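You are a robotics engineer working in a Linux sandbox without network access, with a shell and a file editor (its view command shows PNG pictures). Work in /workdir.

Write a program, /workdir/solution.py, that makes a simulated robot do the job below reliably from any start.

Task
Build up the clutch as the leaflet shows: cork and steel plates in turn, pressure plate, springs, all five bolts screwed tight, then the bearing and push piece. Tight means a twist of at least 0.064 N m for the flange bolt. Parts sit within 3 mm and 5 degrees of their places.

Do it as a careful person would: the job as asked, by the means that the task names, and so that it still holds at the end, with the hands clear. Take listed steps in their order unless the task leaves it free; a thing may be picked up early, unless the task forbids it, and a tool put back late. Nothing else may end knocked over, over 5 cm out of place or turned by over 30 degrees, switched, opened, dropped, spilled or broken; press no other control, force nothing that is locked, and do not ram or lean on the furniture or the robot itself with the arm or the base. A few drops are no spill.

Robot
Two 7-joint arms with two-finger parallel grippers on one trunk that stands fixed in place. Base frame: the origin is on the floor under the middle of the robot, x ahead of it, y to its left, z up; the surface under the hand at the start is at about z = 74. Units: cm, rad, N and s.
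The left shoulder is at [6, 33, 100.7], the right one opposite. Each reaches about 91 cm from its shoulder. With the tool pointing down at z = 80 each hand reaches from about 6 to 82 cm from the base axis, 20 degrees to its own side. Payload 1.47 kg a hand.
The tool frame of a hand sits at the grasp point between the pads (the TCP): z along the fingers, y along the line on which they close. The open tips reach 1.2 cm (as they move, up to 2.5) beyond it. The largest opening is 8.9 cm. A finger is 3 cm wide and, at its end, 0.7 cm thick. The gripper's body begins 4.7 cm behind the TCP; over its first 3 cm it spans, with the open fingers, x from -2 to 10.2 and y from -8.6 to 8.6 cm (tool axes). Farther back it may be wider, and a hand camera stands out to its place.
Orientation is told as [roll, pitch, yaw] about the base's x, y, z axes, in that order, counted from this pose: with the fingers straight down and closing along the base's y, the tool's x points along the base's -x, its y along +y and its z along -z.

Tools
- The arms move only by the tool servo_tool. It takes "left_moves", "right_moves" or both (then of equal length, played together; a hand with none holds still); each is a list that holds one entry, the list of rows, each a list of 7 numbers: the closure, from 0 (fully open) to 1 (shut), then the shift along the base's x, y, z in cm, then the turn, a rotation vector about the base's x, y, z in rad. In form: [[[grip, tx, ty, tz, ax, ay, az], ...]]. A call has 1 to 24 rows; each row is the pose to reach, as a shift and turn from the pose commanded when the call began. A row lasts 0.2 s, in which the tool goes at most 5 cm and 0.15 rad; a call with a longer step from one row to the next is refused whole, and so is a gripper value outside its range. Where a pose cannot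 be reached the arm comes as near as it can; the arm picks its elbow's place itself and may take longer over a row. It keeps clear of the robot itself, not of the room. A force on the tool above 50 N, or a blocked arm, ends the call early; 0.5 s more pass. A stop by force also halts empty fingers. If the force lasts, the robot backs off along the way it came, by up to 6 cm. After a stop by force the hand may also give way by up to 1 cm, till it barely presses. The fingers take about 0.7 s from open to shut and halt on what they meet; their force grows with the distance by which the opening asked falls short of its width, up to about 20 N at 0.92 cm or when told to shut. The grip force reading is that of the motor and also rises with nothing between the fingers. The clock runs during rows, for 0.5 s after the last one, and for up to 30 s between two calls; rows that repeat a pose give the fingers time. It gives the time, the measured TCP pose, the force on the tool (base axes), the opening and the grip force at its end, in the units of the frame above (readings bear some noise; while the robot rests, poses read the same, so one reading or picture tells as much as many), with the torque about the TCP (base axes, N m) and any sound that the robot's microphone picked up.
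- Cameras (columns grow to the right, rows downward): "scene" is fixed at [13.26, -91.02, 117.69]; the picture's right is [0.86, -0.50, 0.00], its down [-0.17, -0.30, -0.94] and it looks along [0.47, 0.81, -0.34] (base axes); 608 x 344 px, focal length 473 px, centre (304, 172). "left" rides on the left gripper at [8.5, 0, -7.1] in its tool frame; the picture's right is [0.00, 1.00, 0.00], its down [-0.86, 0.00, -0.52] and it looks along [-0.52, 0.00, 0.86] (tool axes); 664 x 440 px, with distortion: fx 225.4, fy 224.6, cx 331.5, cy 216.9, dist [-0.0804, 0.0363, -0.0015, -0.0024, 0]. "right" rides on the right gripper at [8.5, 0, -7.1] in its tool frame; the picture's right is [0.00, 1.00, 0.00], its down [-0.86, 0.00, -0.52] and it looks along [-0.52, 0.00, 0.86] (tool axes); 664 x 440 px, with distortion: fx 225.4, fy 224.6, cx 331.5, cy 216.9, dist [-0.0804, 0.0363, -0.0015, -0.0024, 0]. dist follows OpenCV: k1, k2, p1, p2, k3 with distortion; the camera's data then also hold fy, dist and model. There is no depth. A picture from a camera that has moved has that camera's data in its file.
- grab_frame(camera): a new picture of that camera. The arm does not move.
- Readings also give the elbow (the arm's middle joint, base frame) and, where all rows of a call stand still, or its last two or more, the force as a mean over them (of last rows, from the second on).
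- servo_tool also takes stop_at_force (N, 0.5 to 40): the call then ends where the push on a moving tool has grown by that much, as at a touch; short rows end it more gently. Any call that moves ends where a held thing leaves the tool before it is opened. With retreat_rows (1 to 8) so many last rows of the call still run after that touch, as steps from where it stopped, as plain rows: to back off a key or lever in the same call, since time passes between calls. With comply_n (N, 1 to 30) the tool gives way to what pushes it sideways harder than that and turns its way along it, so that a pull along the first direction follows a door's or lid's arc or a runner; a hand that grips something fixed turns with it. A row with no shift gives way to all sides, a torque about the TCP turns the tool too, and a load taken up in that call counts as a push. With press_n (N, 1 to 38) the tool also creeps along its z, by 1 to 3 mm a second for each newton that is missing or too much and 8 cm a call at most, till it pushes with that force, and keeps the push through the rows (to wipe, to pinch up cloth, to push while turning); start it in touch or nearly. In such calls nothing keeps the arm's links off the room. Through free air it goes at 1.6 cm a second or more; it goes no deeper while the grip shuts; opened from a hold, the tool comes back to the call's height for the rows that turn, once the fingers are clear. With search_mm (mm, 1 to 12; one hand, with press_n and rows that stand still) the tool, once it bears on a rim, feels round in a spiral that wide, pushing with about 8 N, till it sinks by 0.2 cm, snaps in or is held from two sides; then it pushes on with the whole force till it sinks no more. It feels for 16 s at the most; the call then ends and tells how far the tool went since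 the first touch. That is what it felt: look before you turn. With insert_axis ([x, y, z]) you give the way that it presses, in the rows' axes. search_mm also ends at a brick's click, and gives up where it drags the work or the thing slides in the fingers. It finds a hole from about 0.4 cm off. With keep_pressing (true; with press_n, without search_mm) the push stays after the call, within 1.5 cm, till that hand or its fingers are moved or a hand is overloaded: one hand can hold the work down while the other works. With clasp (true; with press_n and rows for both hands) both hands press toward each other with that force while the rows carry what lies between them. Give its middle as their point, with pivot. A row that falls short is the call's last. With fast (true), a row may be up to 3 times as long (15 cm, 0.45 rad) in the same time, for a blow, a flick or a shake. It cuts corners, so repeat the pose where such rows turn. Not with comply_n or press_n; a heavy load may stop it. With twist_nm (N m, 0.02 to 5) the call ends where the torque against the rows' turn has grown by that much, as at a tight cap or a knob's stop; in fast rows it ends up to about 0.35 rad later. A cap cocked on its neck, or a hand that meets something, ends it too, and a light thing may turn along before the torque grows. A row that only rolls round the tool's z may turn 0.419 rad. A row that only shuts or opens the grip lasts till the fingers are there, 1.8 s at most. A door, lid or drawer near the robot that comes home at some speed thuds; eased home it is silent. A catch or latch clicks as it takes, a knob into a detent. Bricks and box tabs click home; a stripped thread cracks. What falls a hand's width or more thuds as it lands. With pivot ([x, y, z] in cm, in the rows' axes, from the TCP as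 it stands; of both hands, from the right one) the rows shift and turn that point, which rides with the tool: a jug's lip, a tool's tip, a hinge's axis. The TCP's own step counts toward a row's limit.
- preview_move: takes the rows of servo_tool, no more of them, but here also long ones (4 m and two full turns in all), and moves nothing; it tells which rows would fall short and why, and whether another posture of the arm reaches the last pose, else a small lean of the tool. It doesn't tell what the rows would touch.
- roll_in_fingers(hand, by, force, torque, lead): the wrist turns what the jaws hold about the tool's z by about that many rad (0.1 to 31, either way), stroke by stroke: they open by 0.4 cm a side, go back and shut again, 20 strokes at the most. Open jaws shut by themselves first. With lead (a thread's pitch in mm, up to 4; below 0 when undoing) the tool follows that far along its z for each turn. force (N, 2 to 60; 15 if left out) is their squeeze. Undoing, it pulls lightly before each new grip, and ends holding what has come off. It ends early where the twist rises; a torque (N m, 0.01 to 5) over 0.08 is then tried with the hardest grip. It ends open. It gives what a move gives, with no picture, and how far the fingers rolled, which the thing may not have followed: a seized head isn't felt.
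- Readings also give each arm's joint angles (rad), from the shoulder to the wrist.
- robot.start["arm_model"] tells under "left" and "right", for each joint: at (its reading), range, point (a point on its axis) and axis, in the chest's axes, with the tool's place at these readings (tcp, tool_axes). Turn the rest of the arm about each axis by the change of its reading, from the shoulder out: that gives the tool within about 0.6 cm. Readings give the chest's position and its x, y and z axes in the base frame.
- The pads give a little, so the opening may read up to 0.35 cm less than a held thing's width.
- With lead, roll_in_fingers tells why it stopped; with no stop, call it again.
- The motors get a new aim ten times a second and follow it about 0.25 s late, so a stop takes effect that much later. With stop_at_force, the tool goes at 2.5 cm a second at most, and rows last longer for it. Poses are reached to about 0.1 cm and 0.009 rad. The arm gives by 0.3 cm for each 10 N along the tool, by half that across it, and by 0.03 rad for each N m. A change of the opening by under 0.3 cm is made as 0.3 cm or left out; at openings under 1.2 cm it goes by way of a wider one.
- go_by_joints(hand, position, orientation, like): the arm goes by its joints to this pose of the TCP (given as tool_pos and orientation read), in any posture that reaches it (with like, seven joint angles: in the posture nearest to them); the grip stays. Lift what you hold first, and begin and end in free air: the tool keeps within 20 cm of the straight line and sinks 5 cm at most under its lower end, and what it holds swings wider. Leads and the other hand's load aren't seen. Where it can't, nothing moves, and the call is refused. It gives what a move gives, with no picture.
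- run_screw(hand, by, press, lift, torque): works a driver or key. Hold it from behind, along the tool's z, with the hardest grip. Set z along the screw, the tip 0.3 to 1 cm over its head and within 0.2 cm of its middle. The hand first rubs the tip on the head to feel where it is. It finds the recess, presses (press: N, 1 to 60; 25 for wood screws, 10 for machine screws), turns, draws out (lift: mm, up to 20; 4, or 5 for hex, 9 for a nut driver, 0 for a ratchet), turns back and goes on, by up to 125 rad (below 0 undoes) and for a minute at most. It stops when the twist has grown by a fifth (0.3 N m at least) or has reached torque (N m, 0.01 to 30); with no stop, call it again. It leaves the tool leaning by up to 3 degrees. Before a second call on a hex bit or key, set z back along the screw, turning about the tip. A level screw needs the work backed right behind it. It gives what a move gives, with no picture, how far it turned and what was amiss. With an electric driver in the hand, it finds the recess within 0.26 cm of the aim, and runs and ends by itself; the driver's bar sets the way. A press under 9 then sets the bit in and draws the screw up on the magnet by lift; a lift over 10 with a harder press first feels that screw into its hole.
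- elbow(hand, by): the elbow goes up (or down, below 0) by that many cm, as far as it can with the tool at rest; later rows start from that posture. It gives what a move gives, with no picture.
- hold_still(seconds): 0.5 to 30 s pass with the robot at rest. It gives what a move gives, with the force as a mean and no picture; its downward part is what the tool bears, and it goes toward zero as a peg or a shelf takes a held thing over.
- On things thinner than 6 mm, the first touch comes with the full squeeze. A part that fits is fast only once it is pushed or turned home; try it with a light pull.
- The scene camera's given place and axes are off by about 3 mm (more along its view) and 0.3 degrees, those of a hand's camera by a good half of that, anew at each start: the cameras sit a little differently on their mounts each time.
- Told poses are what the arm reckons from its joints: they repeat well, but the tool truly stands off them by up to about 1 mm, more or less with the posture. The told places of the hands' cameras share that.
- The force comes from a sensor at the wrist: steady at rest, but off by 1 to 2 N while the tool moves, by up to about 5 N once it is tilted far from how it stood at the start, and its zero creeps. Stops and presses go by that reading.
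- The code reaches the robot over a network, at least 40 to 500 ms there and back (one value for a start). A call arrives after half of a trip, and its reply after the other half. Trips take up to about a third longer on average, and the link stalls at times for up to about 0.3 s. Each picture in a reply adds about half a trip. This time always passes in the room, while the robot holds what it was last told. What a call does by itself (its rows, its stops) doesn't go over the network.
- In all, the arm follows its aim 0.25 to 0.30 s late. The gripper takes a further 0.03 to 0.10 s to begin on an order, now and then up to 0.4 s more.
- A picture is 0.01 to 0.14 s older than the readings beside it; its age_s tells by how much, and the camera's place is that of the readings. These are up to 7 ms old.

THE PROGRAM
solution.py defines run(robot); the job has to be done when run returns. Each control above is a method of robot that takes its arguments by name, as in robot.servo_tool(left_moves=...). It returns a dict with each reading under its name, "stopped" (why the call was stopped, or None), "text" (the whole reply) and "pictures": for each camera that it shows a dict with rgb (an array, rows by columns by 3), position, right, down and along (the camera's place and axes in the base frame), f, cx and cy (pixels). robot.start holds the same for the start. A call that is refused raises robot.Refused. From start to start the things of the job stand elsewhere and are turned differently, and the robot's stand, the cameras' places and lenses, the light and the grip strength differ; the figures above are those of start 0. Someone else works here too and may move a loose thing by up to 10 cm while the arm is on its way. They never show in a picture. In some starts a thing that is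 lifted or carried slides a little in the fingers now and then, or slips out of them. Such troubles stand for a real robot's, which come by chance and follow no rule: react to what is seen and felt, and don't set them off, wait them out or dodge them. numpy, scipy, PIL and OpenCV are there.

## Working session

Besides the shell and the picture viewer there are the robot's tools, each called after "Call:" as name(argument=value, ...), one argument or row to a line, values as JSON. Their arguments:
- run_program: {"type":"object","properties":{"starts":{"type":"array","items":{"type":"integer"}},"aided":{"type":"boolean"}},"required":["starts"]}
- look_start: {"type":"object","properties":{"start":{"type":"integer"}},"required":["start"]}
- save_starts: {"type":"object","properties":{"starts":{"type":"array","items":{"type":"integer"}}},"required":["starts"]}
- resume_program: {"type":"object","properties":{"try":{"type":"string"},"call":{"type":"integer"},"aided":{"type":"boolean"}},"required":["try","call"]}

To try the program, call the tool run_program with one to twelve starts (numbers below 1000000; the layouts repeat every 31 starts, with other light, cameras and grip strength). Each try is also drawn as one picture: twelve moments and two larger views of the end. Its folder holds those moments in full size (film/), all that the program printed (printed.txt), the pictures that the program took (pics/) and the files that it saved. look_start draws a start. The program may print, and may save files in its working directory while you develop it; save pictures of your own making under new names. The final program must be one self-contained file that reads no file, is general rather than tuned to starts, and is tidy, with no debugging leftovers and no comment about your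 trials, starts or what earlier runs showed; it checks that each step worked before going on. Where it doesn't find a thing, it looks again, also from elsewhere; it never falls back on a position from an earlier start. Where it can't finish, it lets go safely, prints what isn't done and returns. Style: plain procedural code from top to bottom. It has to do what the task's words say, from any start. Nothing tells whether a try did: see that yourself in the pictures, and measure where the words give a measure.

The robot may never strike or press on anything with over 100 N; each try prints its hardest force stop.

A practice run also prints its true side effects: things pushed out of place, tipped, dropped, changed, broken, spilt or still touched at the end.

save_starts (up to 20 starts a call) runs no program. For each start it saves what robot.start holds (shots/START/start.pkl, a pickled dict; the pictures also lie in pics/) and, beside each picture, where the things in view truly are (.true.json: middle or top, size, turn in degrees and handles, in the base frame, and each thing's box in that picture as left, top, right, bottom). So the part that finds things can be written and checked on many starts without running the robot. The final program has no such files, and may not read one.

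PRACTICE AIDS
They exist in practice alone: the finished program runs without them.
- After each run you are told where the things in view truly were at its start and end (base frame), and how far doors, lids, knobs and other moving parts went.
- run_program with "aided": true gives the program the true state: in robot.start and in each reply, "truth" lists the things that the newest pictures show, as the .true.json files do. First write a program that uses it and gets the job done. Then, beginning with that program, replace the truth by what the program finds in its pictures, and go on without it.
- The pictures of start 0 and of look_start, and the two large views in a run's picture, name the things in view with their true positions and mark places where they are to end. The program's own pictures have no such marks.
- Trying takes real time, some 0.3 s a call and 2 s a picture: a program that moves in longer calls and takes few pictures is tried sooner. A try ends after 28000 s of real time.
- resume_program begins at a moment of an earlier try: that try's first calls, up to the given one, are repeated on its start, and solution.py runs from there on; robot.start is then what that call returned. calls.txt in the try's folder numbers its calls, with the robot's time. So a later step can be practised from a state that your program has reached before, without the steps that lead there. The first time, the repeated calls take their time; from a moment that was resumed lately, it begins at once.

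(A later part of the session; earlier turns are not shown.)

```bash
cd /workdir; cat dev/d_plan.py
```

```text
# ---------------------------------------------------------------- getting about

PARKED = {hand: (np.array([33., 44. * side, 97.]), turn_z(1.6 * side) @ POINTING_DOWN) for hand, side in SIDE.items()}


def box_points(box, spacing):
    steps = [np.linspace(low, high, int(np.ceil((high - low) / s)) + 1) for low, high, s in zip(box[::2], box[1::2], spacing)]
    return np.stack(np.meshgrid(*steps), -1).reshape(-1, 3)


@lru_cache
def hand_points(opening, width):
    """Points, in tool axes, that fill the room the hand takes while it closes from an opening to a width."""
    stroke = np.array([0, 0, (opening - width) / 2, 0, 0, 0])
    finger = np.vstack([box_points(box - stroke, spacing) for box, spacing in zip(FINGER_BOXES, ((.3, .25, .8), (.5, .45, .9), (.7, .7, 1)))])
    knuckles = opening / 2 + 4.3
    return np.vstack([on_finger(finger, -1, opening), on_finger(finger, 1, opening),
                      box_points((-2.2, 2.2, -knuckles, knuckles, -8, -4.7), (1.1, 1, 1.7)),
                      box_points((2, 11, -3, 3, -12, -6.2), (1.2, 1.2, 2)), box_points((-4.5, 4.5, -6.5, 6.5, -22, -7.7), (2, 2, 3))])


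def clearance(terrain, p, R, points):
    placed = points @ R.T + p
    return (placed[:, 2] - terrain[cell_of(placed)]).min()


def obstacles(without=None):
    return fixtures() + [part for part in world.parts if part is not without]


def as_held(held, p, R):
    """The held part as a thing in the room, with the tool at this pose."""
    part = thing(held.kind, p + R @ held.centre)
    set_attitude(part, R @ held.axes)
    return part


def check_hold(hand):
    held = world.held[hand]
    if held and gap(hand) < held.width * .55:
        world.held[hand] = None
        raise Setback(f'the {held.kind} slipped out')


def safe_heights(hand, path, opening):
    """How high the tool has to be at each pose of a path to pass over what is on the bench."""
    line = np.array([p for p, _ in path])
    if world.ground is None:
        return line[:, 2]
    terrain = cv2.dilate(heights(obstacles()), disc(1.2 / CELL))
    points = hand_points(round(opening, 1), 0)
    if world.held[hand]:
        points = np.vstack([points, *hulls(as_held(world.held[hand], np.zeros(3), np.eye(3)))])
    needed = np.array([p[2] + 1 - clearance(terrain, p, R, points) for p, R in path])
    way = np.cumsum([0] + [norm(level(q - p)) + 10 * angle_between(R, Q) for (p, R), (q, Q) in zip(path, path[1:])])
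    return np.maximum(line[:, 2], (needed - 1.2 * np.maximum(abs(way[:, None] - way) - 5, 0)).max(1))


def sweep(hand, p, R, opening):
    """Goes up, over and to just above a pose. False if the arm falls short of it."""
    held, (p0, R0) = world.held[hand], pose(hand)
    path = [(p0, R0), *swing_path(hand, p, R, 1 if held else 1.7)]
    safe = safe_heights(hand, path, max(gap(hand), opening))
    usual = posture(hand, p0, R0)
    contorted = usual is not None and abs(usual - joints(hand)).max() > .9
    path = [(level(q) + UP * (safe.max() + 4 if contorted else z), Q) for (q, Q), z in zip(path, safe)]
    if path[0][0][2] > p0[2] + .2:
        move(hand, path[0][0], step=3.)
        check_hold(hand)
    if not held:
        world.closure[hand] = 1 - opening / WIDEST
    if contorted: log('   contorted', hand, joints(hand), usual)  #D
    if not (contorted and go_by_joints(hand, *path[-1])):
        follow(hand, path[1:], fast=not held)
    check_hold(hand)
    return norm(pose(hand)[0] - path[-1][0]) < 1.5 and angle_between(pose(hand)[1], R) < .12


def travel(hand, p, R, opening=None, alone=True):
    """Takes a hand to a pose in free air, rising over whatever is on the way."""
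    if alone:
        park(OTHER[hand])
    opening = gap(hand) if opening is None else opening
    if not sweep(hand, p, R, opening):
        log('   fell short', hand, p, pose(hand)[0], joints(hand))  #D
        near = np.array([42., 20. * SIDE[hand], 100.])
        move(hand, pose(hand)[0] + 4 * UP - 3 * unit(level(pose(hand)[0] - shoulder(hand))))
        go_by_joints(hand, near, straight_down(hand, near))
        if not sweep(hand, p, R, opening):
            raise Setback('the arm found no way')
    if norm(pose(hand)[0] - p) > .3 or abs(gap(hand) - opening) > .3:
        move(hand, p, R, step=3.)
    check_hold(hand)
    if norm(pose(hand)[0] - p) > .6:
        raise Setback('the hand did not get there')


def park(hand):
    if norm(pose(hand)[0] - PARKED[hand][0]) > 3:
        travel(hand, *PARKED[hand], alone=False)


def look(hand):
    reply = world.robot.grab_frame(camera=hand)
    world.truth = reply.get('truth'); world.count += 1  #D
    world.meta.append(dict(hand=hand, pic={k: v for k, v in reply['pictures'][hand].items() if k != 'rgb'}, pose=pose(hand), gap=gap(hand), truth=world.truth, time=world.readings['time'], name=sys._getframe(1).f_code.co_name, held=world.held[hand] and dict(vars(world.held[hand])), correction=world.correction[hand], offset=world.offset[hand])); pickle.dump(world.meta, open('meta.pkl', 'wb'))  #D
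    return make_view(hand, reply['pictures'][hand], pose(hand), gap(hand))


def tries(place):
    """How often picking something up has come to nothing here."""
    return sum(norm(level(place - other)) < 2 for other in world.tried_at)


def viewpoints(hand, target, without=None):
    """Two tool poses from which the camera sees a place from well apart, or as many as there are."""
    terrain = heights(obstacles(without))
    padded, bearing, options = cv2.dilate(terrain, disc(1.2 / CELL)), heading(target - shoulder(hand)), []
    for lean, yaw in product((0, .25, .5, .75), np.linspace(-2.6, 2.6, 11)):
        R = turn(-polar(bearing + PI / 2, lean)) @ turn_z(bearing + PI + yaw) @ POINTING_DOWN
        sight = R @ unit(CAMERA_LOOKS + [.07, 0, 0])
        lines = target + circle(1., 6, .3)[:, None] - np.arange(1.5, 12, .5)[:, None] * sight
        hidden = ((lines[..., 2] < terrain[cell_of(lines)]).any(1) | ~plain_behind(lines[:, 0], sight)).mean()
        for distance in (16, 19, 22, 26):
            p = target - distance * sight - R @ CAMERA_AT
            if clearance(padded, p, R, hand_points(3., 0)) > 1.2:
                if posture(hand, p, R) is not None:
                    options.append(Record(p=p, R=R, sight=sight, yaw=yaw, cost=distance / 30 + .3 * lean + 3 * hidden
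                                          + .4 * np.sin(1.5 * yaw) * np.sin(2 * tries(target))))
                break
    pairs = list(combinations(options, 2)) or [(option, option) for option in options]
    if not pairs:
        return 99, []
    costs = [a.cost + b.cost + 2.5 * max(.9 - norm(a.sight - b.sight), 0) + .1 * abs(a.yaw - b.yaw) for a, b in pairs]
    now = joints(hand)[6]
    return min(costs), sorted(pairs[np.argmin(costs)], key=lambda o: abs(posture(hand, o.p, o.R)[6] - now))


def showing_place(hand, R):
    """A place of the tool, close to the basket, where its camera sees the held part against plain mat."""
    held, terrain = world.held[hand], heights(obstacles())
    busy = np.where(world.free_mat & (terrain == BENCH), 0, np.maximum(terrain, BENCH + .6))
    padded, sight, options = cv2.dilate(terrain, disc(1.2 / CELL)), R @ unit(held.centre - CAMERA_AT), []
    for centre in np.vstack([circle(radius, 18, 12.5) for radius in (9.5, 12, 15, 19)]) + world.basket.centre:
        lines = centre + np.r_[circle(2.4, 10), circle(1.2, 6)][:, None] + np.linspace(0, -12.5 / sight[2], 30)[:, None] * sight
        p = centre - R @ held.centre
        if clearance(padded, p, R, hand_points(3., 0)) > 1.2:
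            cost = 40 * (lines[..., 2] < busy[cell_of(lines)]).any(1).mean() + norm(centre - world.basket.centre) + .5 * norm(p - pose(hand)[0])
            options.append((cost, len(options), p))
    return next((p for *_, p in sorted(options) if reaches(hand, p, R, 3)), None)


def look_round(hand, spots):
    views = []
    for spot in spots:
        travel(hand, spot.p, spot.R, 3.)
        views.append(look(hand))
    return views


# ---------------------------------------------------------------- grips

# The width between the pads, and from where to where along the axis the finger tips may end, in a grip from above.
END_GRIP = {'spring': (1.5, .7, 1.05), 'bolt': (1.25, .22, .65), 'push piece': (1.6, .5, .8), 'bearing': (2.55, -.1, .2),
            'plate': (3.15, .7, 1.15)}
# The width between the pads, and how far behind the part's middle they begin, in a grip that leaves its top free.
SIDE_GRIP = {'spring': (1.5, -.1), 'bolt': (.55, .45), 'push piece': (.95, .35)}
# The height of a part's middle where it first can touch on its way in, and where it is to be let go.
ENTRY = {'cork': 80.9, 'steel': 80.8, 'plate': 84.25, 'spring': 84.25, 'bolt': 83.75, 'bearing': 82.8, 'push piece': 84.}
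SEATED = {'cork': 80.5, 'steel': 80.5, 'plate': 80.7, 'spring': 80.9, 'bolt': 83.3, 'bearing': 82.3, 'push piece': 82.8}
# The height of the highest thing over a seat once its part is home.
TOP = {'plate': 82.3, 'spring': 82.65, 'bolt': 83.85, 'bearing': 82.8, 'push piece': 84.}


def tool_axes(closing, lean):
    z = turn(closing * lean) @ -UP
    return np.stack([np.cross(closing, z), closing, z], -1)


def ring_grips(part):
    """Grips on a ring's wall: use, tool axes, place of the tips, width, how much higher they may be, and cost."""
    radius, width = (5.45, 1.8) if part.kind == 'cork' else (5.1, 1.6)
    tilt = turn_onto(UP, part.axis) if part.axis[2] < .99 else np.eye(3)
    for angle, lean, sign in product(np.arange(0, 2 * PI, PI / 45), (0, -.14, .14, -.28, .28), (-1, 1)):
        R = tilt @ tool_axes(sign * polar(angle), lean)
        tips = part.centre + turn_onto(UP, part.axis) @ (polar(angle, radius) + UP * (SHAPES[part.kind][0][1] - .35))
        if R[2, 2] < -.65:
            yield 'fit', R, tips, width, .6, 3 * abs(lean) + abs(R[2, 1])


def body_grips(part):
    """Grips across a whole part, in the same terms: from its top, from its side for passing it on, or anyhow."""
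    tilted = abs(part.axis[2]) < .99
    square = heading(part.axis) + PI / 2 if tilted else 0
    outline_points = np.vstack(hulls(part)) - part.centre
    for k, lean, offset in product(range(24), (0, -.1, .1, -.2, .2, -.3, .3, -.4, .4, -.5, .5, -.62, .62, -.8, .8), (0, -.8, .8)):
        R = tool_axes(polar(square + k * PI / 12), lean)
        x, closing, z = R.T
        cost = 1.5 * abs(lean) + .6 * abs(offset)
        for axis in [part.axis, -part.axis][:1 + (part.kind in ('spring', 'bearing'))] if k % 12 == 0 or not tilted else ():
            slant = np.arccos(np.clip(-z @ axis, -1, 1))
            if slant < .65:
                width, deepest, highest = END_GRIP[part.kind]
                deepest += {'bolt': .67, 'plate': 1.1 + abs(offset)}.get(part.kind, 0) * np.tan(slant)
                yield 'fit', R, part.centre + deepest * axis + offset * x, width, highest - deepest, cost + slant, axis
            elif part.kind in SIDE_GRIP and 1.5 < slant < 2.1 and x @ axis > 0 and offset == 0:
                width, edge = SIDE_GRIP[part.kind]
                tips = part.centre - (edge + .3) * axis / (x @ axis) - 1.2 * x + .42 * z
                yield 'pass', R, tips, width, .2, cost, axis
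        if part.kind in SMALL:
            low, high = (outline_points @ closing).min(), (outline_points @ closing).max()
            tips = part.centre + (low + high) / 2 * closing + .5 * z + offset * x + .6 * UP * max(part.axis[2], 0) * (part.kind in HEADED)
            yield 'rough', R, tips, high - low, .6, cost + 1 + abs(np.sin(k * PI / 6)) * tilted + (k % 12 == 6) * tilted * .4, part.axis


def possible_grips(part):
    """The grips for which the hand has room, cheapest first."""
    terrain = heights(obstacles(part))
    padded, grips = cv2.dilate(terrain, disc(.5 / CELL)), []
    for use, R, tips, width, spare, cost, *axis in (ring_grips if part.kind in RINGS else body_grips)(part):
        width = round(width, 1)
        p = tips - tip_reach(width) * R[:, 2]
        for slack in (1.3, .8, .55):
            opening = round(max(width + slack, 1.6), 1)
            rise = max(.08 - clearance(terrain, p, R, hand_points(opening, width)), 0)
            if rise <= spare:
                tight = clearance(padded, p + rise * UP, R, hand_points(opening, width)) < 0
                axes = attitude(part) if not axis or axis[0] @ part.axis > 0 else attitude(part) @ POINTING_DOWN
                grips.append(Record(use=use, p=p + rise * UP, R=R, width=width, opening=opening, axes=axes, rise=rise,
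                                    cost=cost + 2 * rise + .5 * tight + 1.3 - slack + (slack < .6)))
                if not tight:
                    break
    return sorted(grips, key=lambda grip: grip.cost)


def hold_of(part, grip, p, R):
    """How a part sits in the fingers once they have closed on it at this pose."""
    centre, axes = R.T @ (part.centre - p), R.T @ grip.axes
    if part.kind not in RINGS and grip.use != 'rough':
        centre[1] = 0
        axes = turn_onto(axes[:, 2], unit(axes[:, 2] * [1, 0, 1])) @ axes
    return Record(kind=part.kind, centre=centre, axes=axes, width=grip.width)


def end_hold(kind):
    width, deepest, _ = END_GRIP[kind]
    return Record(kind=kind, centre=UP * (tip_reach(width) + deepest + .12), axes=POINTING_DOWN, width=width)


def reaches(hand, p, R, above):
    return posture(hand, p, R) is not None and posture(hand, p + above * UP, R) is not None


def seat_pose(hand, held, seat, wrist=0., firmly=.15):
    """The tool pose in which to let a held part go at its seat, or None. Wrist is the last joint's wished angle."""
    count, options, terrain = REPEATS.get(held.kind, 18), [], world.seat_terrain
    points = hand_points(round(held.width + .7, 1), round(held.width, 1))
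    for k in range(count):
        R = turn_z(world.basket.yaw + 2 * PI * k / count) @ held.axes.T
        p = level(seat) + UP * SEATED[held.kind] - R @ held.centre
        if held.kind in RINGS:
            off_gap = abs(wrap(heading(-R @ held.centre * [1, 1, 0] + tip_reach(held.width) * R[:, 2]) - world.basket.yaw - PI, 2 * PI / 5))
            short, cost = WALL_TOP - (points @ R[2] + p[2]).min(), off_gap + 30 * max(off_gap - .19, 0)
        else:
            short = cost = max(.1 - clearance(terrain, p, R, points), 0)
        p = p + short * UP
        if cost < {'bolt': .1, 'push piece': 1.}.get(held.kind, 2.4) and reaches(hand, p, R, 4):
            options.append((cost + firmly * abs(posture(hand, p, R)[6] - wrist), k, p, R))
    return min(options)[2:] if options else None


def clear_spot(kind):
    """The piece of mat with room for a part that is nearest to the middle in front of the robot."""
    room = cv2.distanceTransform((world.free_mat & (heights(obstacles()) == BENCH)).astype(np.uint8), cv2.DIST_L2, 5) * CELL
    points, needed = map_points(BENCH), 5.5 if kind in SMALL else 7.5
    return points[np.unravel_index((norm(points - [42, 0, BENCH]) + 5 * np.maximum(needed - room, 0)).argmin(), room.shape)]


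def rest_pose(hand, held, R0, spot, terrain):
    """The cost and the tool pose for setting a part down so that it is easier to take next time, or None."""
    axis = R0 @ held.axes[:, 2]
    upright = held.kind not in SIDE_GRIP or (held.kind != 'bolt' and axis[2] > .85)
    tilt = LYING_TILT.get(held.kind, 0) * (not upright)
    away = unit(level(axis if norm(level(axis)) > .1 else R0[:, 2] * axis[2] + .01 * R0[:, 0]))
    swing = turn_vector(turn_onto(axis, away * np.sin(tilt) + UP * np.cos(tilt)))
    points, options = hand_points(round(held.width + 1, 1), round(held.width, 1)), []
    for share, yaw in product((1, .75, .5, .25, 0), np.arange(13) * 2 * PI / 13 + .2):
        R = turn_z(yaw) @ turn(share * swing) @ R0
        if R[2, 2] < -.62:
            part = as_held(held, np.zeros(3), R)
            p = spot - level(part.centre) + UP * (.05 - lowest(SHAPES[held.kind], part.centre, part.axis))
            drop = max(.1 - clearance(terrain, p, R, points), 0)
            facing = (held.kind in HEADED and not upright) * max(abs(heading(part.axis)) - 1.2, 0)
            options.append((2 * (1 - share) * norm(swing) + 1.5 * drop + facing + .3 * R[0, 0] * -1 - .3 * R[0, 2], p + drop * UP, R))
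    return next((option for option in sorted(options, key=lambda o: o[0]) if reaches(hand, *option[1:], 6)), None)


def plan_grip(part, seat):
    """The hand and the grip for a part: straight to its seat, else by way of the other hand, else to set it down."""
    world.seat_terrain = heights(fixtures())
    choices = []
    for grip, hand in product(possible_grips(part), SIDE):
        if SIDE[hand] * grip.p[1] > -24 and norm(grip.p - 20 * grip.R[:, 2] - shoulder(hand)) < 73:
            failed = sum(norm(grip.p - p) < 3 and angle_between(grip.R, R) < .6 for p, R in world.failed_grips)
            away = min(norm(pose(hand)[0] - grip.p) / 40, .4) + .12 * angle_between(pose(hand)[1], grip.R)
            choices.append((grip.cost + failed + away + max(norm(grip.p - shoulder(hand)) - 68, 0) / 20, hand, grip))
    choices.sort(key=lambda choice: choice[0])

    def reachable(uses, most):
        found = 0
        for cost, hand, grip in choices:
            if found < most and grip.use in uses and reaches(hand, grip.p, grip.R, 7):
                found += 1
                yield cost, hand, grip

    if seat is not None:
        for cost, hand, grip in reachable(['fit'], 150):
            if cost < 4.5 and seat_pose(hand, hold_of(part, grip, grip.p, grip.R), seat):
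                return hand, grip, 'seat'
        for cost, hand, grip in reachable(['pass'], 40):
            if cost < 4.5 and seat_pose(OTHER[hand], end_hold(part.kind), seat):
                return hand, grip, 'pass'
    spot, terrain, plans = clear_spot(part.kind), heights(obstacles(part)), []
    for cost, hand, grip in reachable(['fit', 'pass', 'rough'], 60):
        rest = rest_pose(hand, hold_of(part, grip, grip.p, grip.R), grip.R, spot, terrain)
        if rest:
            plans.append((cost + rest[0], hand, grip))
    return (*min(plans, key=lambda plan: plan[0])[1:], 'rest') if plans else None
```

```bash
cd /workdir; sed -n 1,290p dev/e_job.py
```

```text
# ---------------------------------------------------------------- taking stock

def truth_of(kind, p):  #D
    names = {'cork': 'cork', 'steel': 'steel', 'plate': 'pressure', 'spring': 'spring', 'bolt': 'bolt', 'bearing': 'bearing', 'push piece': 'push'}  #D
    found = [t for t in world.truth or [] if names[kind] in t['name'] and norm(np.array(t['centre']) - p) < 3]  #D
    t = found and min(found, key=lambda t: norm(np.array(t['centre']) - p))  #D
    return 'TRUTH %s yaw %d tilt %d' % (np.round(np.array(t['centre']) - p, 2).tolist(), t['yaw'], t['tilt']) if t else ''  #D
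def tell(what, part):  #D
    log(what, part.kind, part.centre, 'tilt %d yaw %d fit %.2f pic %d' % (np.degrees(np.arccos(min(part.axis[2], 1))), np.degrees(part.yaw), part.fit, world.count), truth_of(part.kind, part.centre))  #D
def survey_views(middle):
    """Pictures from straight above the bench; their places vary from round to round."""
    views, shift = [], 4 * polar(2.4 * world.surveys) * (world.surveys > 0)
    R = turn_z(PI) @ turn([0, .547, 0]) @ POINTING_DOWN
    world.surveys += 1
    for hand in sorted(SIDE, key=lambda hand: -norm(pose(hand)[0] - PARKED[hand][0])):
        for x, y in ((-12, 40), (9, 40), (9, 13), (-12, 13)):
            p = np.array([middle[0] + x, middle[1] * .6 + y * SIDE[hand], 103]) - R @ CAMERA_AT
            p = next((q for q in (p + shift, p, p - [4, 0, 0]) if posture(hand, q, R) is not None), None)
            if p is not None:
                travel(hand, p, R, 2.8)
                views.append(look(hand))
    return views


def map_bench(views):
    flat = find_flat(views)
    rings = [part for part in flat if part.kind in RINGS]
    places = rings + [rack for rack in world.racks if all(norm(level(rack.centre - ring.centre)) > 4 for ring in rings)]
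    racks = [find_rack(views_of(views, level(place.centre) + WOOD_TOP * UP, 3), place, flat) for place in places]
    world.racks = [rack for rack in racks if rack]
    map_ground(views, flat)
    world.parts = flat


def missing(kind):
    """Whether fewer loose parts of a kind are known than the job still needs."""
    return sum(part.kind == kind for part in world.parts) < world.to_fit.count(kind)


def survey(views=None):
    """Looks over the whole bench and lists the loose parts anew."""
    views = views or survey_views(world.basket.centre)
    map_bench(views)
    for kind in filter(missing, REPEATS):
        fallen = find_fallen(views, kind, world.parts)
        if fallen: tell(' fallen', fallen)  #D
        world.parts += [fallen] if fallen else []
    small = find_small(views, obstacles(), map_points(BENCH))
    small = [part for part in small if part.fit > .5 + .1 * max(abs(part.centre[1] - world.basket.centre[1]) - 50, 0)]
    world.parts, world.stale = sort_out(world.parts + small), False
    log('SURVEY', 'pic', world.count, *['%s%s' % (part.kind[:3], np.round(part.centre[:2]).astype(int).tolist()) for part in world.parts], 'MISSING', [k for k in set(world.to_fit) if missing(k)])  #D


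def get_bearings():
    """Finds the basket, calibrates both hand cameras on its posts and takes stock."""
    first = [make_view(hand, world.robot.start['pictures'][hand], pose(hand), gap(hand)) for hand in SIDE if not world.surveys]
    basket = world.basket or (find_basket(first) if first else None)
    for hand in SIDE:
        if not go_by_joints(hand, PARKED[hand][0] + 2 * UP, PARKED[hand][1]):
            park(hand)
    views = survey_views(basket.centre if basket else np.array([60., 0, 0]))
    world.basket = find_basket(views)
    if not world.basket:
        raise Setback('the clutch basket is not to be seen')
    map_bench(views)
    centres = {}
    for hand in ('right', 'left'):
        near = views_of([view for view in views if view.hand == hand], posts().mean(0), 2)
        if not calibrate(hand, look_round(hand, viewpoints(hand, posts().mean(0))[1]) + near):
            world.tried_at.append(world.basket.centre)
            raise Setback('the posts are not to be made out')
        centres[hand] = world.basket.centre.copy()
    world.basket.centre = (centres['left'] + centres['right']) / 2
    world.offset = {hand: centre - world.basket.centre for hand, centre in centres.items()}
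    for view in views:
        aim(view, world.correction[view.hand])
    survey(views)
    return True


def forget(part):
    world.parts = [other for other in world.parts if other is not part]


def inspect(part, hand):
    """Looks closely at a small part and at what lies round it. Returns the part as it is now, and the pictures."""
    cost, spots = viewpoints(hand, part.centre, part)
    if cost > 2.6:
        other_cost, other_spots = viewpoints(OTHER[hand], part.centre, part)
        if other_cost < cost - .5:
            hand, spots = OTHER[hand], other_spots
    views = look_round(hand, spots)
    if not views:
        raise Setback(f'the {part.kind} cannot be seen closely')
    world.parts = [other for other in world.parts if other.kind not in SMALL or norm(other.centre - part.centre) > 3]
    x, y = cell_of(part.centre)
    found = find_small(views, obstacles(), map_points(BENCH)[max(x - 26, 0):x + 27, max(y - 26, 0):y + 27])
    world.parts = sort_out(world.parts + [other for other in found if other.fit > .55])
    alike = [other for other in world.parts if other.kind == part.kind and norm(other.centre - part.centre) < 3]
    if not alike:
        log('   not found; saw', [(o.kind, o.centre.round(1).tolist(), round(o.fit, 2)) for o in found], 'pic', world.count)  #D
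        raise Setback(f'the {part.kind} is not where it was')
    return min(alike, key=lambda other: norm(other.centre - part.centre)), views


def look_again(hand, part, views):
    """Refines a part's place with one more picture; it must still be there."""
    views.append(look(hand))
    before = part.centre
    if part.kind in SMALL:
        others = obstacles(part)
        fit_small(views, part, others)
        bundles, spacing = rays_round(views[-1:], part, others)
        shape = SHAPES[part.kind][:-1] if socketed(part) else SHAPES[part.kind]
        shown = np.sum(outside(shape, part.centre[None], part.axis[None], *bundles[0][:2]) < 0) * spacing ** 2
        there = part.fit > .5 and (shown < .8 or overlap(bundles, spacing, shape, part.centre, part.axis) > .5)
        log('   last view', shown, overlap(bundles, spacing, shape, part.centre, part.axis))  #D
    else:
        there = fit_flat(views[-1:], part, [other for other in obstacles(part) if not on_basket(part, 13) or other.kind in SMALL]).fit > .6
    tell(' hover', part)  #D
    if not there or norm(part.centre - before) > 1.5:
        raise Setback(f'the {part.kind} has moved')


# ---------------------------------------------------------------- handling

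def lower(hand, p, R, step=.2, force=3):
    """Goes gently to a pose; returns how far short of it a touch stopped the hand."""
    stopped = move(hand, p, R, step=step, stop_at_force=force)['stopped']
    check_hold(hand)
    return float(norm(pose(hand)[0] - p)) if stopped else 0.


def let_go(hand, by=.8):
    held, world.held[hand] = world.held[hand], None
    move(hand, opening=max(gap(hand) + by, 1.6), rest=1)
    return held


def approach(part, seat):
    """Looks at a part and hovers over it, ready to grip. Returns the part as it is now, and the plan if there is one."""
    views, plan = [], plan_grip(part, seat)
    if part.kind in SMALL:
        part, views = inspect(part, plan[0] if plan else 'left' if part.centre[1] > 0 else 'right')
        tell(' seen', part)  #D
        plan = plan_grip(part, seat)
    for looks in range(4):
        if not plan:
            break
        hand, grip, _ = plan
        hover = grip.p + UP * (1.3 + max(np.vstack(hulls(part))[:, 2].max() - grip.p[2] + tip_reach(grip.width), 0) + 1.5 * norm(grip.R[:2, 2]))
        if looks and views[-1].hand == hand and norm(pose(hand)[0] - hover) < 1.2 and angle_between(pose(hand)[1], grip.R) < .3:
            break
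        travel(hand, hover, grip.R, grip.opening)
        if looks < 3:
            look_again(hand, part, views)
            plan = plan_grip(part, seat)
    return part, plan


def take(part, hand, grip):
    """Goes down, grips a part and lifts it."""
    log(' grip', hand, grip.use, 'lean %.2f cost %.1f open %.1f rise %.2f' % (np.arccos(-grip.R[2, 2]), grip.cost, grip.opening, grip.rise), grip.p)  #D
    world.failed_grips.append((grip.p, grip.R))
    ring = part.kind in RINGS
    near = grip.p - grip.R[:, 2] * ring
    move(hand, level(near) + UP * max(pose(hand)[0][2] - .8, grip.p[2] + 1), grip.R, grip.opening)
    settle(hand, level(near) + UP * pose(hand)[0][2], grip.R, .07)
    if ring and norm(grip.R[:2, 2]) > .3:
        lower(hand, near, grip.R, .3)
    flush = ring and grip.rise > .15
    short = lower(hand, grip.p - .4 * UP * flush, grip.R, .3 - .15 * flush) - .4 * flush
    p, R = pose(hand)
    if short < .3:
        move(hand, opening=0, **(dict(press_n=5, rest=5) if flush else {}))
    log(' shut', 'short', short, 'gap', gap(hand), 'of', grip.width, pose(hand)[0] - grip.p, world.readings[hand + '_contact_force'])  #D
    least, most = (.4, grip.width + .45) if grip.use == 'rough' else (1, 2.25) if ring else grip.width + np.array([-.25, .25])
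    if short >= .3 or not least < gap(hand) < most:
        move(hand, opening=grip.opening)
        move(hand, pose(hand)[0] + 3 * UP)
        raise Setback(f'the grip on the {part.kind} failed')
    forget(part)
    world.held[hand] = hold_of(part, grip, p, R)
    world.held[hand].width = gap(hand)
    move(hand, p + 3.5 * UP, R, step=.7)
    check_hold(hand)
    world.failed_grips.pop()


def pick(part, seat):
    """Takes a part up, or else a neighbour that leaves no room for that. Returns the hand and what it is to do next."""
    for _ in range(3):
        world.tried_at.append(part.centre)
        part, plan = approach(part, seat)
        if plan:
            take(part, *plan[:2])
            world.tried_at.pop()
            return plan[0], plan[2]
        near = [other for other in world.parts if other.kind in SMALL and 0 < norm(other.centre - part.centre) < 9]
        if not near:
            break
        part, seat = min(near, key=lambda other: tries(other.centre) + norm(other.centre - part.centre) / 9), None
    raise Setback(f'there is no room to grip the {part.kind}')


def measure_hold(hand, view):
    """Corrects, from a picture of this hand's camera, how the part sits in the fingers. False if it is not made out."""
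    held, (p, R) = world.held[hand], view.tool
    part = as_held(held, p, R)
    tell('  expected', part)  #D
    if held.kind in SMALL:
        axis, pinch = part.axis, p + R[:, 2] * (tip_reach(held.width) - .3)
        lever = (pinch - part.centre) @ axis
        pivot = part.centre + lever * axis
        bundles, spacing = rays_round([view], part, obstacles())

        def prior(centres, axes):
            return np.hstack([(centres + lever * axes - pivot) @ R * [3, 15, 10], (axes - axis) @ R * [3, 30, 3]])

        if len(bundles[0][2]) < 150:
            return False
        swings = np.array([turn(R[:, 1] * angle) @ axis for angle in (0, -.3, .3, -.6, .6)])
        _, part.centre, axis_found, part.fit = match_silhouettes(bundles, spacing, SHAPES[held.kind], part.centre, swings, prior)
        set_attitude(part, turn_onto(axis, axis_found) @ attitude(part))
    else:
        fit_flat([view], part)
    tell('  measured', part)  #D
    if part.fit > .62:
        held.centre, held.axes = R.T @ (part.centre - p), R.T @ attitude(part)
    return part.fit > .62


def pass_over(giver):
    """Hands a part that is held by its side to the other hand, which takes it by its top."""
    held, taker, meeting = world.held[giver], OTHER[giver], np.array([41., 0., 90.])
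    half = np.arccos(-held.axes[2, 2]) / 2
    giving, taking = (np.array([0, -SIDE[hand] * np.sin(half), -np.cos(half)]) for hand in (giver, taker))
    R, Q = frame(-taking, giving), frame([1, 0, 0], taking)
    travel(giver, meeting - R @ held.centre, R)
    settle(giver, meeting - R @ held.centre, R, .08)
    measure_hold(giver, look(giver))
    wanted = end_hold(held.kind)
    p = as_held(held, *pose(giver)).centre - Q @ wanted.centre
    try:
        travel(taker, p - 5 * taking, Q, wanted.width + 1.4, alone=False)
        move(taker, p - 1.6 * taking, Q, step=1.5)
        settle(taker, p - 1.6 * taking, Q, .07)
        short = lower(taker, p, Q, .3, 4)
        wanted.centre = pose(taker)[1].T @ (as_held(held, *pose(giver)).centre - pose(taker)[0]) * [1, 0, 1]
        move(taker, opening=0)
        log(' pass', 'short', short, pose(taker)[0] - p, 'gap', gap(taker), world.readings[taker + '_contact_force'])  #D
        if short > .4 or abs(gap(taker) - wanted.width) > .3:
            move(taker, opening=wanted.width + 1.4)
            raise Setback(f'the {held.kind} was not taken over')
        world.held[taker] = wanted
        let_go(giver, 1.4)
    finally:
        leaver = giver if world.held[taker] else taker
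        move(leaver, pose(leaver)[0] - 6 * pose(leaver)[1][:, 2], step=1.5)
        park(leaver)
    check_hold(taker)
    return taker


def set_down(hand):
    """Lays the held part on free mat where both hands reach it."""
    held = world.held[hand]
    spot = clear_spot(held.kind)
    rest = rest_pose(hand, held, pose(hand)[1], spot, heights(obstacles()))
    _, p, R = rest or (0, spot + UP * (tip_reach(held.width) + 1), straight_down(hand, spot))
    travel(hand, p + 2 * UP, R)
    lower(hand, p - .1 * UP, R, .25)
    part = as_held(let_go(hand, 1.4), *pose(hand))
    part.centre[2] += BENCH - lowest(SHAPES[part.kind], part.centre, part.axis)
    part.rivals = {part.kind: part}
    move(hand, pose(hand)[0] + 4 * UP, step=1.5)
    world.parts.append(part)
    log(' set down', part.kind, part.centre, part.axis)  #D


def empty_hands():
    for hand in SIDE:
        if world.held[hand] and gap(hand) < world.held[hand].width * .55:
            world.held[hand] = None
        if world.held[hand]:
            move(hand, pose(hand)[0] + 3 * UP, step=1.5)
            set_down(hand)
```

```bash
cd /workdir; sed -n 290,600p dev/e_job.py
```

```text
# ---------------------------------------------------------------- putting parts in

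def seat_offset(view, part):
    """Where this picture shows the basket, against where it is thought to be."""
    view.free = view.free * (1 - painted(view, [part] + [other for other in world.fitted if other.kind == 'bolt'], .1))
    numbers, places = sight_posts(view, .3)
    shift = np.median(places - posts()[numbers], 0) if len(numbers) > 1 else np.zeros(3)
    log('  posts', numbers, shift)  #D
    return shift * (norm(shift) < .25)


def poke(hand, p, R, start, force):
    """Lowers the tool straight down from a height toward p; returns where a touch or the end of the way finds it."""
    if pose(hand)[0][2] < start - .1:
        move(hand, level(pose(hand)[0]) + UP * start)
    settle(hand, level(p) + UP * start, R, .04)
    lower(hand, p, R, .15, force)
    return pose(hand)[0]


def feel_in(hand, p, R, entry):
    """Lowers a part to p. While it stops at the height where it would enter, tries the likeliest place not yet tried."""
    held, play = world.held[hand], 2.5 if world.held[hand].kind == 'plate' else 1
    if held.kind == 'bolt':
        rim = poke(hand, p + .36 * R[:, 1] - .3 * UP, R, entry + .7, 2.5)[2]
        log('  rim', rim - entry)  #D
        if rim < entry - .3:
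            rim = max(rim, poke(hand, p - .36 * R[:, 1] - .3 * UP, R, entry + .7, 2.5)[2])
        sight = R @ (held.centre + [0, 0, 1.1] - CAMERA_AT)
        p, entry = level(p + sight / sight[2] * (rim - entry)) + UP * (rim - .6), rim
    offsets = play * np.dstack([*np.mgrid[-.5:.51:.02, -.5:.51:.02], np.zeros((51, 51))])
    odds = (1 + ((offsets @ R[:, :2] / [.17, .13] / play) ** 2).sum(2)) ** -2.5
    for _ in range(10):
        offset = offsets[np.unravel_index(cv2.GaussianBlur(odds, (0, 0), 2.5).argmax(), odds.shape)]
        reached = poke(hand, p + offset, R, entry + .45, 6)
        log('  feel', (reached - p) @ R[:, :2], 'depth', entry - reached[2], world.readings[hand + '_contact_force'])  #D
        if reached[2] < entry - min(.6, .42 * (entry - p[2])):
            return True
        odds *= np.where(norm(offsets - level(reached - p)) < .11 * play, .03, 1) * np.where(norm(offsets - offset) < .06 * play, .4, 1)
    return False


def thread_on(hand, p, R, entry):
    """Lowers a spring over its post and into the plate's cup, feeling round where it is stopped."""
    poke(hand, p, R, entry + .6, 8)
    for _ in range(2):
        log('  thread', (pose(hand)[0] - p) @ R[:, :2], 'depth', entry - pose(hand)[0][2], 'of', entry - p[2])  #D
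        if pose(hand)[0][2] > p[2] + .25:
            move(hand, rest=4, press_n=5, search_mm=3, insert_axis=[0, 0, -1])
            check_hold(hand)
    return entry - pose(hand)[0][2] > min(2.1, entry - p[2] - .3) and norm(level(pose(hand)[0] - p)) < .75


def aim_at(hand, seat, firmly):
    """The pose in which to let the held part go, the tool's height at its entry, and a place above that."""
    held = world.held[hand]
    found = seat_pose(hand, held, seat, joints(hand)[6] * (held.kind != 'bolt' or firmly), 3 if firmly else .15)
    if not found:
        raise Setback(f'the {held.kind} is held askew')
    p, R = found
    entry = ENTRY[held.kind] - (R @ held.centre)[2]
    return p, R, entry, level(p) + UP * (max(entry, p[2]) + (3 if held.kind in RINGS else 1.3))


def seat_part(hand, seat):
    """Brings the held part over its seat, puts it in and lets go."""
    held = world.held[hand]
    for _ in range(3):
        R = aim_at(hand, seat, False)[1]
        place = showing_place(hand, R) if held.kind in SMALL else None
        if place is not None:
            travel(hand, place, R)
        measure_hold(hand, look(hand))
        p, R, entry, hover = aim_at(hand, seat, held.kind in SMALL)
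        travel(hand, hover, R)
        view = look(hand)
        if held.kind not in SMALL and not measure_hold(hand, view):
            move(hand, hover + 4 * UP - 4 * R[:, 0], R)
            measure_hold(hand, look(hand))
        p, R, entry, hover = aim_at(hand, seat, True)
        p = p + seat_offset(view, as_held(held, *view.tool))
        if angle_between(pose(hand)[1], R) > .25 or norm(pose(hand)[0] - hover) > 2:
            travel(hand, hover, R)
        log(' seat', hand, p, 'entry', entry, 'lean %.2f q7 %.1f' % (np.arccos(-R[2, 2]), joints(hand)[6]))  #D
        if p[2] > entry - .15 or held.kind in RINGS:
            settle(hand, p + UP, R)
            done = lower(hand, p - .15 * UP * (held.kind in RINGS), R, .15, 2.5) < .9
            log('  lowered', pose(hand)[0] - p)  #D
        else:
            done = (thread_on if held.kind == 'spring' else feel_in)(hand, p, R, entry)
        if done:
            let_go(hand, .7)
            world.placed = True
        move(hand, level(pose(hand)[0]) + UP * max(pose(hand)[0][2] + 3.5 * done, hover[2]), step=1.2)
        if done:
            return
    raise Setback(f'the {held.kind} does not go in')


def nearest_hand(p):
    """The hand that is closest to a place over the basket, of those that reach it pointing down."""
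    return min(SIDE, key=lambda hand: norm(pose(hand)[0] - p) + 99 * (not reaches(hand, p, straight_down(hand, p), 4)))


def look_into_basket():
    middle = world.basket.centre + 6.5 * UP
    hand = nearest_hand(middle + 8 * UP)
    R = straight_down(hand, middle) @ turn([0, .3, 0])
    travel(hand, middle - R @ (17 * CAMERA_LOOKS + CAMERA_AT), R, WIDEST)
    return look(hand)


def work_down(ring, turned):
    """Turns and centres a ring that hangs on the basket's rim with both finger tips, so that it drops."""
    p = level(ring.centre) + UP * (WALL_TOP - .7 + tip_reach(WIDEST))
    hand = nearest_hand(p)
    R = turn_z(turned) @ straight_down(hand, p)
    travel(hand, p + 2.5 * UP, R, WIDEST)
    settle(hand, p + 1.8 * UP, R)
    lower(hand, p, R, .15, 2.5)
    p, shift = pose(hand)[0], level(world.basket.centre - ring.centre)
    angle = wrap(world.basket.yaw - ring.yaw, 2 * PI / REPEATS[ring.kind]) * (2.2 if ring.kind == 'cork' else 1)
    steps = [(p + min(2 * s, 1) * shift, turn_z(s * angle) @ R) for s in np.linspace(0, 1, 11)[1:]]
    steps += [(p + shift + polar(1.5 * s, .1), turn_z(angle + .15 * np.sin(s)) @ R) for s in np.linspace(0, 2 * PI, 13)[1:]]
    follow(hand, steps, press_n=2)
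    move(hand, level(pose(hand)[0]) + UP * (p[2] + 2.5), step=1.)


def ring_seated(kind):
    """Whether a ring of this kind lies on top of the stack; one that hangs on the rim is helped down."""
    for turned in (0, 1.1, -1.1, .5):
        view = look_into_basket()
        ring = fit_flat([view], thing(kind, level(world.basket.centre) + UP * (ENTRY[kind] - .3)))
        tell(' rim', ring)  #D
        if ring.fit < .66 or ring.centre[2] < 79.8:
            wall = circle(5.3, 48, 79.5 - .25 * (sum(other in RINGS for other in world.to_fit) - 1)) + level(world.basket.centre)
            brown = np.mean(sample(view.share['wood'], project(view, wall)) > 100)
            log('  brown', brown)  #D
            return brown > .35 if kind == 'cork' else brown < .15
        if norm(level(ring.centre - world.basket.centre)) > .9 or (kind == 'cork' and turned < 0):
            return False
        work_down(ring, turned)
    raise Setback(f'the {kind} plate hangs on the rim')


def feel_top(kind, seat):
    """Touches a seat from above with shut fingers. Returns the hand, and how much higher than a fitted part it is met."""
    p = level(seat) + UP * (TOP[kind] + tip_reach(0))
    hand = nearest_hand(p)
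    R = straight_down(hand, p)
    travel(hand, p + UP * (4.5 if kind == 'plate' else 2.2), R, 0)
    settle(hand, level(p) + UP * pose(hand)[0][2], R, .1)
    lower(hand, p - .6 * UP, R, .25, 2.5)
    log('  top', kind, pose(hand)[0] - p)  #D
    return hand, pose(hand)[0][2] - p[2]


def tighten(hand, seat):
    """Screws the bolt that stands in a post's bore in; True once the twist has risen to that of a tight bolt."""
    p = level(seat) + UP * (SEATED['bolt'] + .3 + tip_reach(1.2))
    R = straight_down(hand, p)
    move(hand, p + 1.6 * UP, R, 2.6, rest=2)
    settle(hand, p + 1.2 * UP, R)
    if lower(hand, p, R) > .3:
        return False
    for _ in range(3):
        reply = call('roll_in_fingers', hand=hand, by=31, lead=1., torque=.1)
        log('  rolled', [l[:200] for l in reply['text'].split('\n') if 'roll' in l], pose(hand)[0] - p, gap(hand))  #D
        if reply['stopped']:
            break
    world.closure[hand] = 1 - gap(hand) / WIDEST
    move(hand, pose(hand)[0] + 3 * UP, step=1.5)
    return 'twist' in (reply['stopped'] or '')


def seated(kind, seat):
    """Whether a part is home in its seat. One that is nearly there is helped in, and a bolt is screwed tight."""
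    if kind in RINGS:
        return ring_seated(kind)
    tight = kind != 'bolt'
    for _ in range(4):
        hand, high = feel_top(kind, seat)
        if high > .27 and kind != 'bolt':
            move(hand, rest=4, press_n=5, search_mm=3, insert_axis=[0, 0, -1])
        move(hand, pose(hand)[0] + 2.5 * UP, step=1.5)
        if high < -.27 or (high < .27 and tight):
            break
        if kind == 'bolt' and high < 1.1:
            tight = tighten(hand, seat)
    if abs(high) > .27 or not tight:
        return False
    if kind == 'spring':
        view = look(hand)
        coils = level(seat) + np.r_[circle(.7, 12, 82.3), circle(.7, 12, 81.7)]
        log('  blue', sample(view.share['blue'], project(view, coils)).mean() / 255)  #D
        return sample(view.share['blue'], project(view, coils)).mean() > 80
    return True


# ---------------------------------------------------------------- the job

def lying_on(ring):
    """A small part that would be lifted with a ring or the plate, or None."""
    inner, outer = (0, 5.8) if ring.kind == 'plate' else (4.5, 6.05)
    for part in world.parts:
        if part.kind in SMALL:
            points = (np.vstack([*hulls(part), part.centre]) - ring.centre) @ attitude(ring)
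            if ((norm(points[:, :2]) > inner) & (norm(points[:, :2]) < outer) & (points[:, 2] > 0)).any():
                return part


def choose(kind):
    """The loose part of a kind that is in the way on the basket, or else promises the least trouble; or None."""
    def trouble(part):
        awkward = 1 - abs(part.axis[2]) if kind in SMALL else bool(lying_on(part)) - 9 * on_basket(part, 12.5)
        return tries(part.centre) + norm(part.centre - world.basket.centre) / 100 + (1 - part.fit) * 2 + awkward
    return min((part for part in world.parts if part.kind == kind), key=trouble, default=None)


def attempt(kind, seat):
    """One go at a step; True once the part is found to be home."""
    empty_hands()
    if world.stale:
        survey()
    if not world.placed and missing(kind) and seated(kind, seat):
        return True
    if not world.placed:
        part = choose(kind)
        if not part:
            raise Setback(f'no {kind} is to be seen')
        log('TRY', kind, part.centre, tries(part.centre))  #D
        in_the_way = lying_on(part) if kind not in SMALL else None
        hand, purpose = pick(in_the_way or part, None if in_the_way else seat)
        if purpose == 'rest':
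            set_down(hand)
            return False
        seat_part(pass_over(hand) if purpose == 'pass' else hand, seat)
    home = seated(kind, seat)
    world.placed = False
    if not home:
        raise Setback(f'the {kind} is not in its seat')
    return True


def persist(step, *arguments, times=12):
    """Repeats a step till it has worked; after a setback the bench is looked over anew."""
    for _ in range(times):
        try:
            if step(*arguments):
                return True
        except (Setback, world.robot.Refused) as setback:
            print('Setback:', setback)
            log('SETBACK', setback)  #D
            world.stale = True
        except Exception:  #D
            import traceback; log('CRASH', traceback.format_exc()); world.stale = True  #D
    return False


def withdraw():
    empty_hands()
    for hand in SIDE:
        park(hand)
    return True


def run(robot):
    vars(world).update(
        robot=robot, readings=dict(robot.start), arms=robot.start['arm_model'], chest=np.array(robot.start['chest position']),
        closure=dict.fromkeys(SIDE, 0.), held=dict.fromkeys(SIDE), correction=dict.fromkeys(SIDE, np.zeros(6)),
        mat_colour=dict.fromkeys(SIDE, (-.32, -.12, 80)), offset=dict.fromkeys(SIDE, np.zeros(3)), basket=None, ground=None,
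        mat=False, racks=[], parts=[], fitted=[], failed_grips=[], tried_at=[], surveys=0, stale=True, placed=False,
        to_fit=['cork', 'steel'] * 3 + ['cork', 'plate'] + ['spring'] * 5 + ['bolt'] * 5 + ['bearing', 'push piece'])
    world.meta, world.count, world.truth = [], 0, None  #D
    if persist(get_bearings, times=4):
        while world.to_fit:
            kind = world.to_fit[0]
            seat = posts()[5 - world.to_fit.count(kind)] if kind in ('spring', 'bolt') else world.basket.centre
            log('== STEP', 20 - len(world.to_fit), kind)  #D
            open('state_%d.pkl' % (20 - len(world.to_fit)), 'wb').write(zlib.compress(pickle.dumps({'at': world.readings['time'], **{k: v for k, v in vars(world).items() if k not in ('robot', 'readings', 'meta', 'count', 'results', 'candidates')}})))  #D
            if not persist(attempt, kind, seat):
                break
            if kind not in RINGS:
                world.fitted.append(thing(kind, level(seat) + UP * (82.75 if kind == 'bolt' else SEATED[kind]), yaw=world.basket.yaw))
            world.to_fit.pop(0)
            world.stale |= kind == 'plate'
    persist(withdraw, times=3)
    print('Not done: ' + ', '.join(world.to_fit) if world.to_fit else 'The clutch is built up.')
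```

```bash
cd /workdir; cat dev/dv.py dev/t17.py dev/t18.py dev/mkresume.py dev/lg.sh dev/build.sh; python -m pyflakes solution.py 2>&1 | head; ls runs
```

```text
from d1 import *
import time,os
for f in ('a_motion','b_views','c_find','d_plan'):
    try: exec(open(f'/workdir/dev/{f}.py').read())
    except FileNotFoundError: pass
np.set_printoptions(precision=2,suppress=True,linewidth=200)
def log(*a): print(*[np.round(x,2) if isinstance(x,(float,np.ndarray)) else x for x in a])
def setup(s,names=None):
    run=glob.glob(f'/workdir/runs/01[45]_start{s}')[0]
    st=load(s); world.start=st; world.arms=st['arm_model']; world.chest=np.array(st['chest position']); world.readings=dict(st)
    world.correction={h:np.zeros(6) for h in SIDE}; world.offset={h:np.zeros(3) for h in SIDE}; world.mat_colour={h:[-.32,-.12,80] for h in SIDE}
    V=[]
    for m in dataset(run.split('/')[-1]):
        if names and not any(m['name'].startswith(n) for n in names): continue
        v=make_view(m['hand'],m['pic'],m['pose'],m['gap']); v.name=m['name']; V.append(v)
    return V,pickle.load(open(run+'/truth.pkl','rb'))['truth']
def colours(v):
    c={'mat':(0,70,0),'grey':(255,255,255),'blue':(0,80,255),'wood':(170,120,20),'red':(255,0,0)}
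    return (sum(v.share[k][...,None]/255.*np.array(c[k]) for k in c)*(.4+.6*v.free[...,None])).astype(np.uint8)
def crop(v,img,c,half=2.6,size=160):
    uv=project(v,np.array(c,float)); r=half*225/norm(np.array(c)-v.origin)*1.15
    M=np.array([[size/2/r,0,size/2-uv[0]*size/2/r],[0,size/2/r,size/2-uv[1]*size/2/r]])
    return cv2.warpAffine(img,M,(size,size),flags=cv2.INTER_CUBIC)
NAMES={'cork friction plate':'cork','steel clutch plate':'steel','pressure plate':'plate','clutch spring':'spring','flange bolt':'bolt','release bearing':'bearing','push piece':'push piece'}
STARTS=(5,9,10,12,13,15,18,19,20,22,27,30)
def prepared(s,names=('survey','cal')):
    world.fitted=[]
    global log
    V,T=setup(s,names); _l=log; log=lambda *a:None
    world.basket=find_basket([v for v in V if v.name=='survey'])
    for h in SIDE: calibrate(h,[v for v in V if v.name=='cal' and v.hand==h])
    for v in V: aim(v,world.correction[v.hand])
    log=_l
    for t in T: t['kind']=NAMES.get(t['name'])
    return V,T
def quiet():
    global log
    log=lambda *a:None
import zlib
def replay(run,step=0):
    """World state of a run at a step, and a function giving the view of picture n."""
    folder=glob.glob(f'/workdir/runs/{run}')[0]
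    vars(world).update(pickle.loads(zlib.decompress(open(f'{folder}/state_{step}.pkl','rb').read())))
    meta=pickle.load(open(folder+'/meta.pkl','rb')); world.metas=meta
    fs=sorted([f for f in glob.glob(folder+'/pics/*.png') if not f.split('/')[-1].startswith('000')],key=lambda f:int(f.split('/')[-1].split('_')[0]))[-len(meta):]
    def view(n):
        m=meta[n-1]; pic=dict(m['pic'],rgb=cv2.imread(fs[n-1])[...,::-1].copy())
        v=make_view(m['hand'],pic,m['pose'],m['gap']); v.meta=m; v.n=n
        v.truth=[dict(t,kind=NAMES.get(t['name'])) for t in m['truth'] or []]
        return v
    return view
from dv import *
quiet()
for s in STARTS:
    V,T=prepared(s); S=[v for v in V if v.name=='survey']
    F=find_flat(S)
    world.racks=[r for r in (find_rack(views_of(S,p.centre,3),p,F) for p in F if p.kind in RINGS) if r]
    map_ground(S,F); P=find_small(S,F+fixtures(),map_points(BENCH))
    print(s,len(F),' | '.join(k[:3]+' '+' '.join('%d'%(100*p.fit)+('' if p.axis[2]>.9 else '-' if p.axis[2]>-.7 else 'v') for p in P if p.kind==k) for k in SMALL))
from dv import *
from t14 import draw
import sys
quiet(); ims=[]
for s in map(int,sys.argv[1:]):
    V,T=prepared(s); S=[v for v in V if v.name=='survey']
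    F=find_flat(S)
    world.racks=[r for r in (find_rack(views_of(S,p.centre,3),p,F) for p in F if p.kind in RINGS) if r]
    map_ground(S,F); P=find_small(S,F+fixtures(),map_points(BENCH))
    for p in P:
        if (p.fit<.62 or p.kind=='bearing' and min(norm(p.centre-t['centre']) for t in T)>1) and views_of(S,p.centre,4):
            print(s,len(ims)//2,p.kind,p.centre-level(world.basket.centre),round(p.fit,2),len(views_of(S,p.centre,4))); ims+=draw(views_of(S,p.centre,4)[0],p,F+fixtures())
g=np.clip((world.ground-74)*20,0,255).astype(np.uint8); m=np.dstack([g,world.bench*120,world.free_mat*150]).astype(np.uint8)[::-1,::-1]
save('a',grid([grid(ims[:48],8),up(m,2)],1))
"""usage: mkresume.py RUN STEP [LAST] [extra.py] -> builds solution.py that resumes there; prints the call number"""
import sys,pickle,base64,zlib,os,re,glob
run,step=sys.argv[1],int(sys.argv[2]); last=int(sys.argv[3]) if len(sys.argv)>3 else 99
folder=glob.glob(f'/workdir/runs/{run}')[0]
raw=open(f'{folder}/state_{step}.pkl','rb').read(); t=pickle.loads(zlib.decompress(raw))['at']
calls=[l.split() for l in open(folder+'/calls.txt') if re.match(r'\d+ ',l)]
print('call',[c[:3] for c in calls if abs(float(c[1])-t)<.45], t)
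open('x_resume.py','w').write((open(sys.argv[4]).read() if len(sys.argv)>4 else '')+f'''
import base64
STATE=pickle.loads(zlib.decompress(base64.b64decode({base64.b64encode(raw)!r})))
_run0,_attempt0=run,attempt
def get_bearings():
    vars(world).update(STATE); world.to_fit=world.to_fit[len(world.to_fit)-{20-step}:]; world.seat_terrain=heights(fixtures())
    if not hasattr(world,'boards'):
        world.boards=[]
        for p in world.parts: p.rivals={{p.kind:p}}
    return True
def attempt(kind,seat):
    if 20-len(world.to_fit)>{last}: raise SystemExit
    return _attempt0(kind,seat)
def run(robot):
    robot.start.setdefault('arm_model',STATE['arms'])
    try: _run0(robot)
    except SystemExit: pass
''')
os.system('./build.sh x_resume.py')
#!/bin/sh
# lg.sh RUN FROM TO
awk -v a=$2 -v b=$3 '$1>=a && $1<=b' /workdir/runs/$1/log.txt | grep -vE "stopped: stopped in row [0-9]+ \((left|right) hand\): the force on the tool changed|measured (spring|bolt|push)|contorted" | sed -E 's/ fit 1.00//; s/, / /g' | cut -c1-${4:-150}
#!/bin/sh
# usage: build.sh [final | extra.py]
cd /workdir/dev
if [ "$1" = final ]; then cat a_motion.py b_views.py c_find.py d_plan.py e_job.py | grep -v '#D$' > ../solution.py
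else cat a_motion.py b_views.py c_find.py d_plan.py e_job.py $1 > ../solution.py; fi
python -m py_compile ../solution.py; wc -l ../solution.py; python -m pyflakes ../solution.py 2>/dev/null
python3.13: No module named pyflakes
002_start1
004_start0
005_start0
006_start0
006_start31
006_start62
006_start93
007_start0
008_start0
009_start0
010_start0
011_start0
012_start0
013_start0
014_start1
014_start2
015_start10
015_start12
015_start13
015_start15
015_start18
015_start19
015_start20
015_start22
015_start27
015_start30
015_start5
015_start9
016_start5
017_start5
018_start0
018_start1
018_start10
018_start11
018_start12
018_start2
018_start3
018_start4
018_start6
018_start7
018_start8
018_start9
019_start7
020_start1
020_start11
020_start12
020_start2
```

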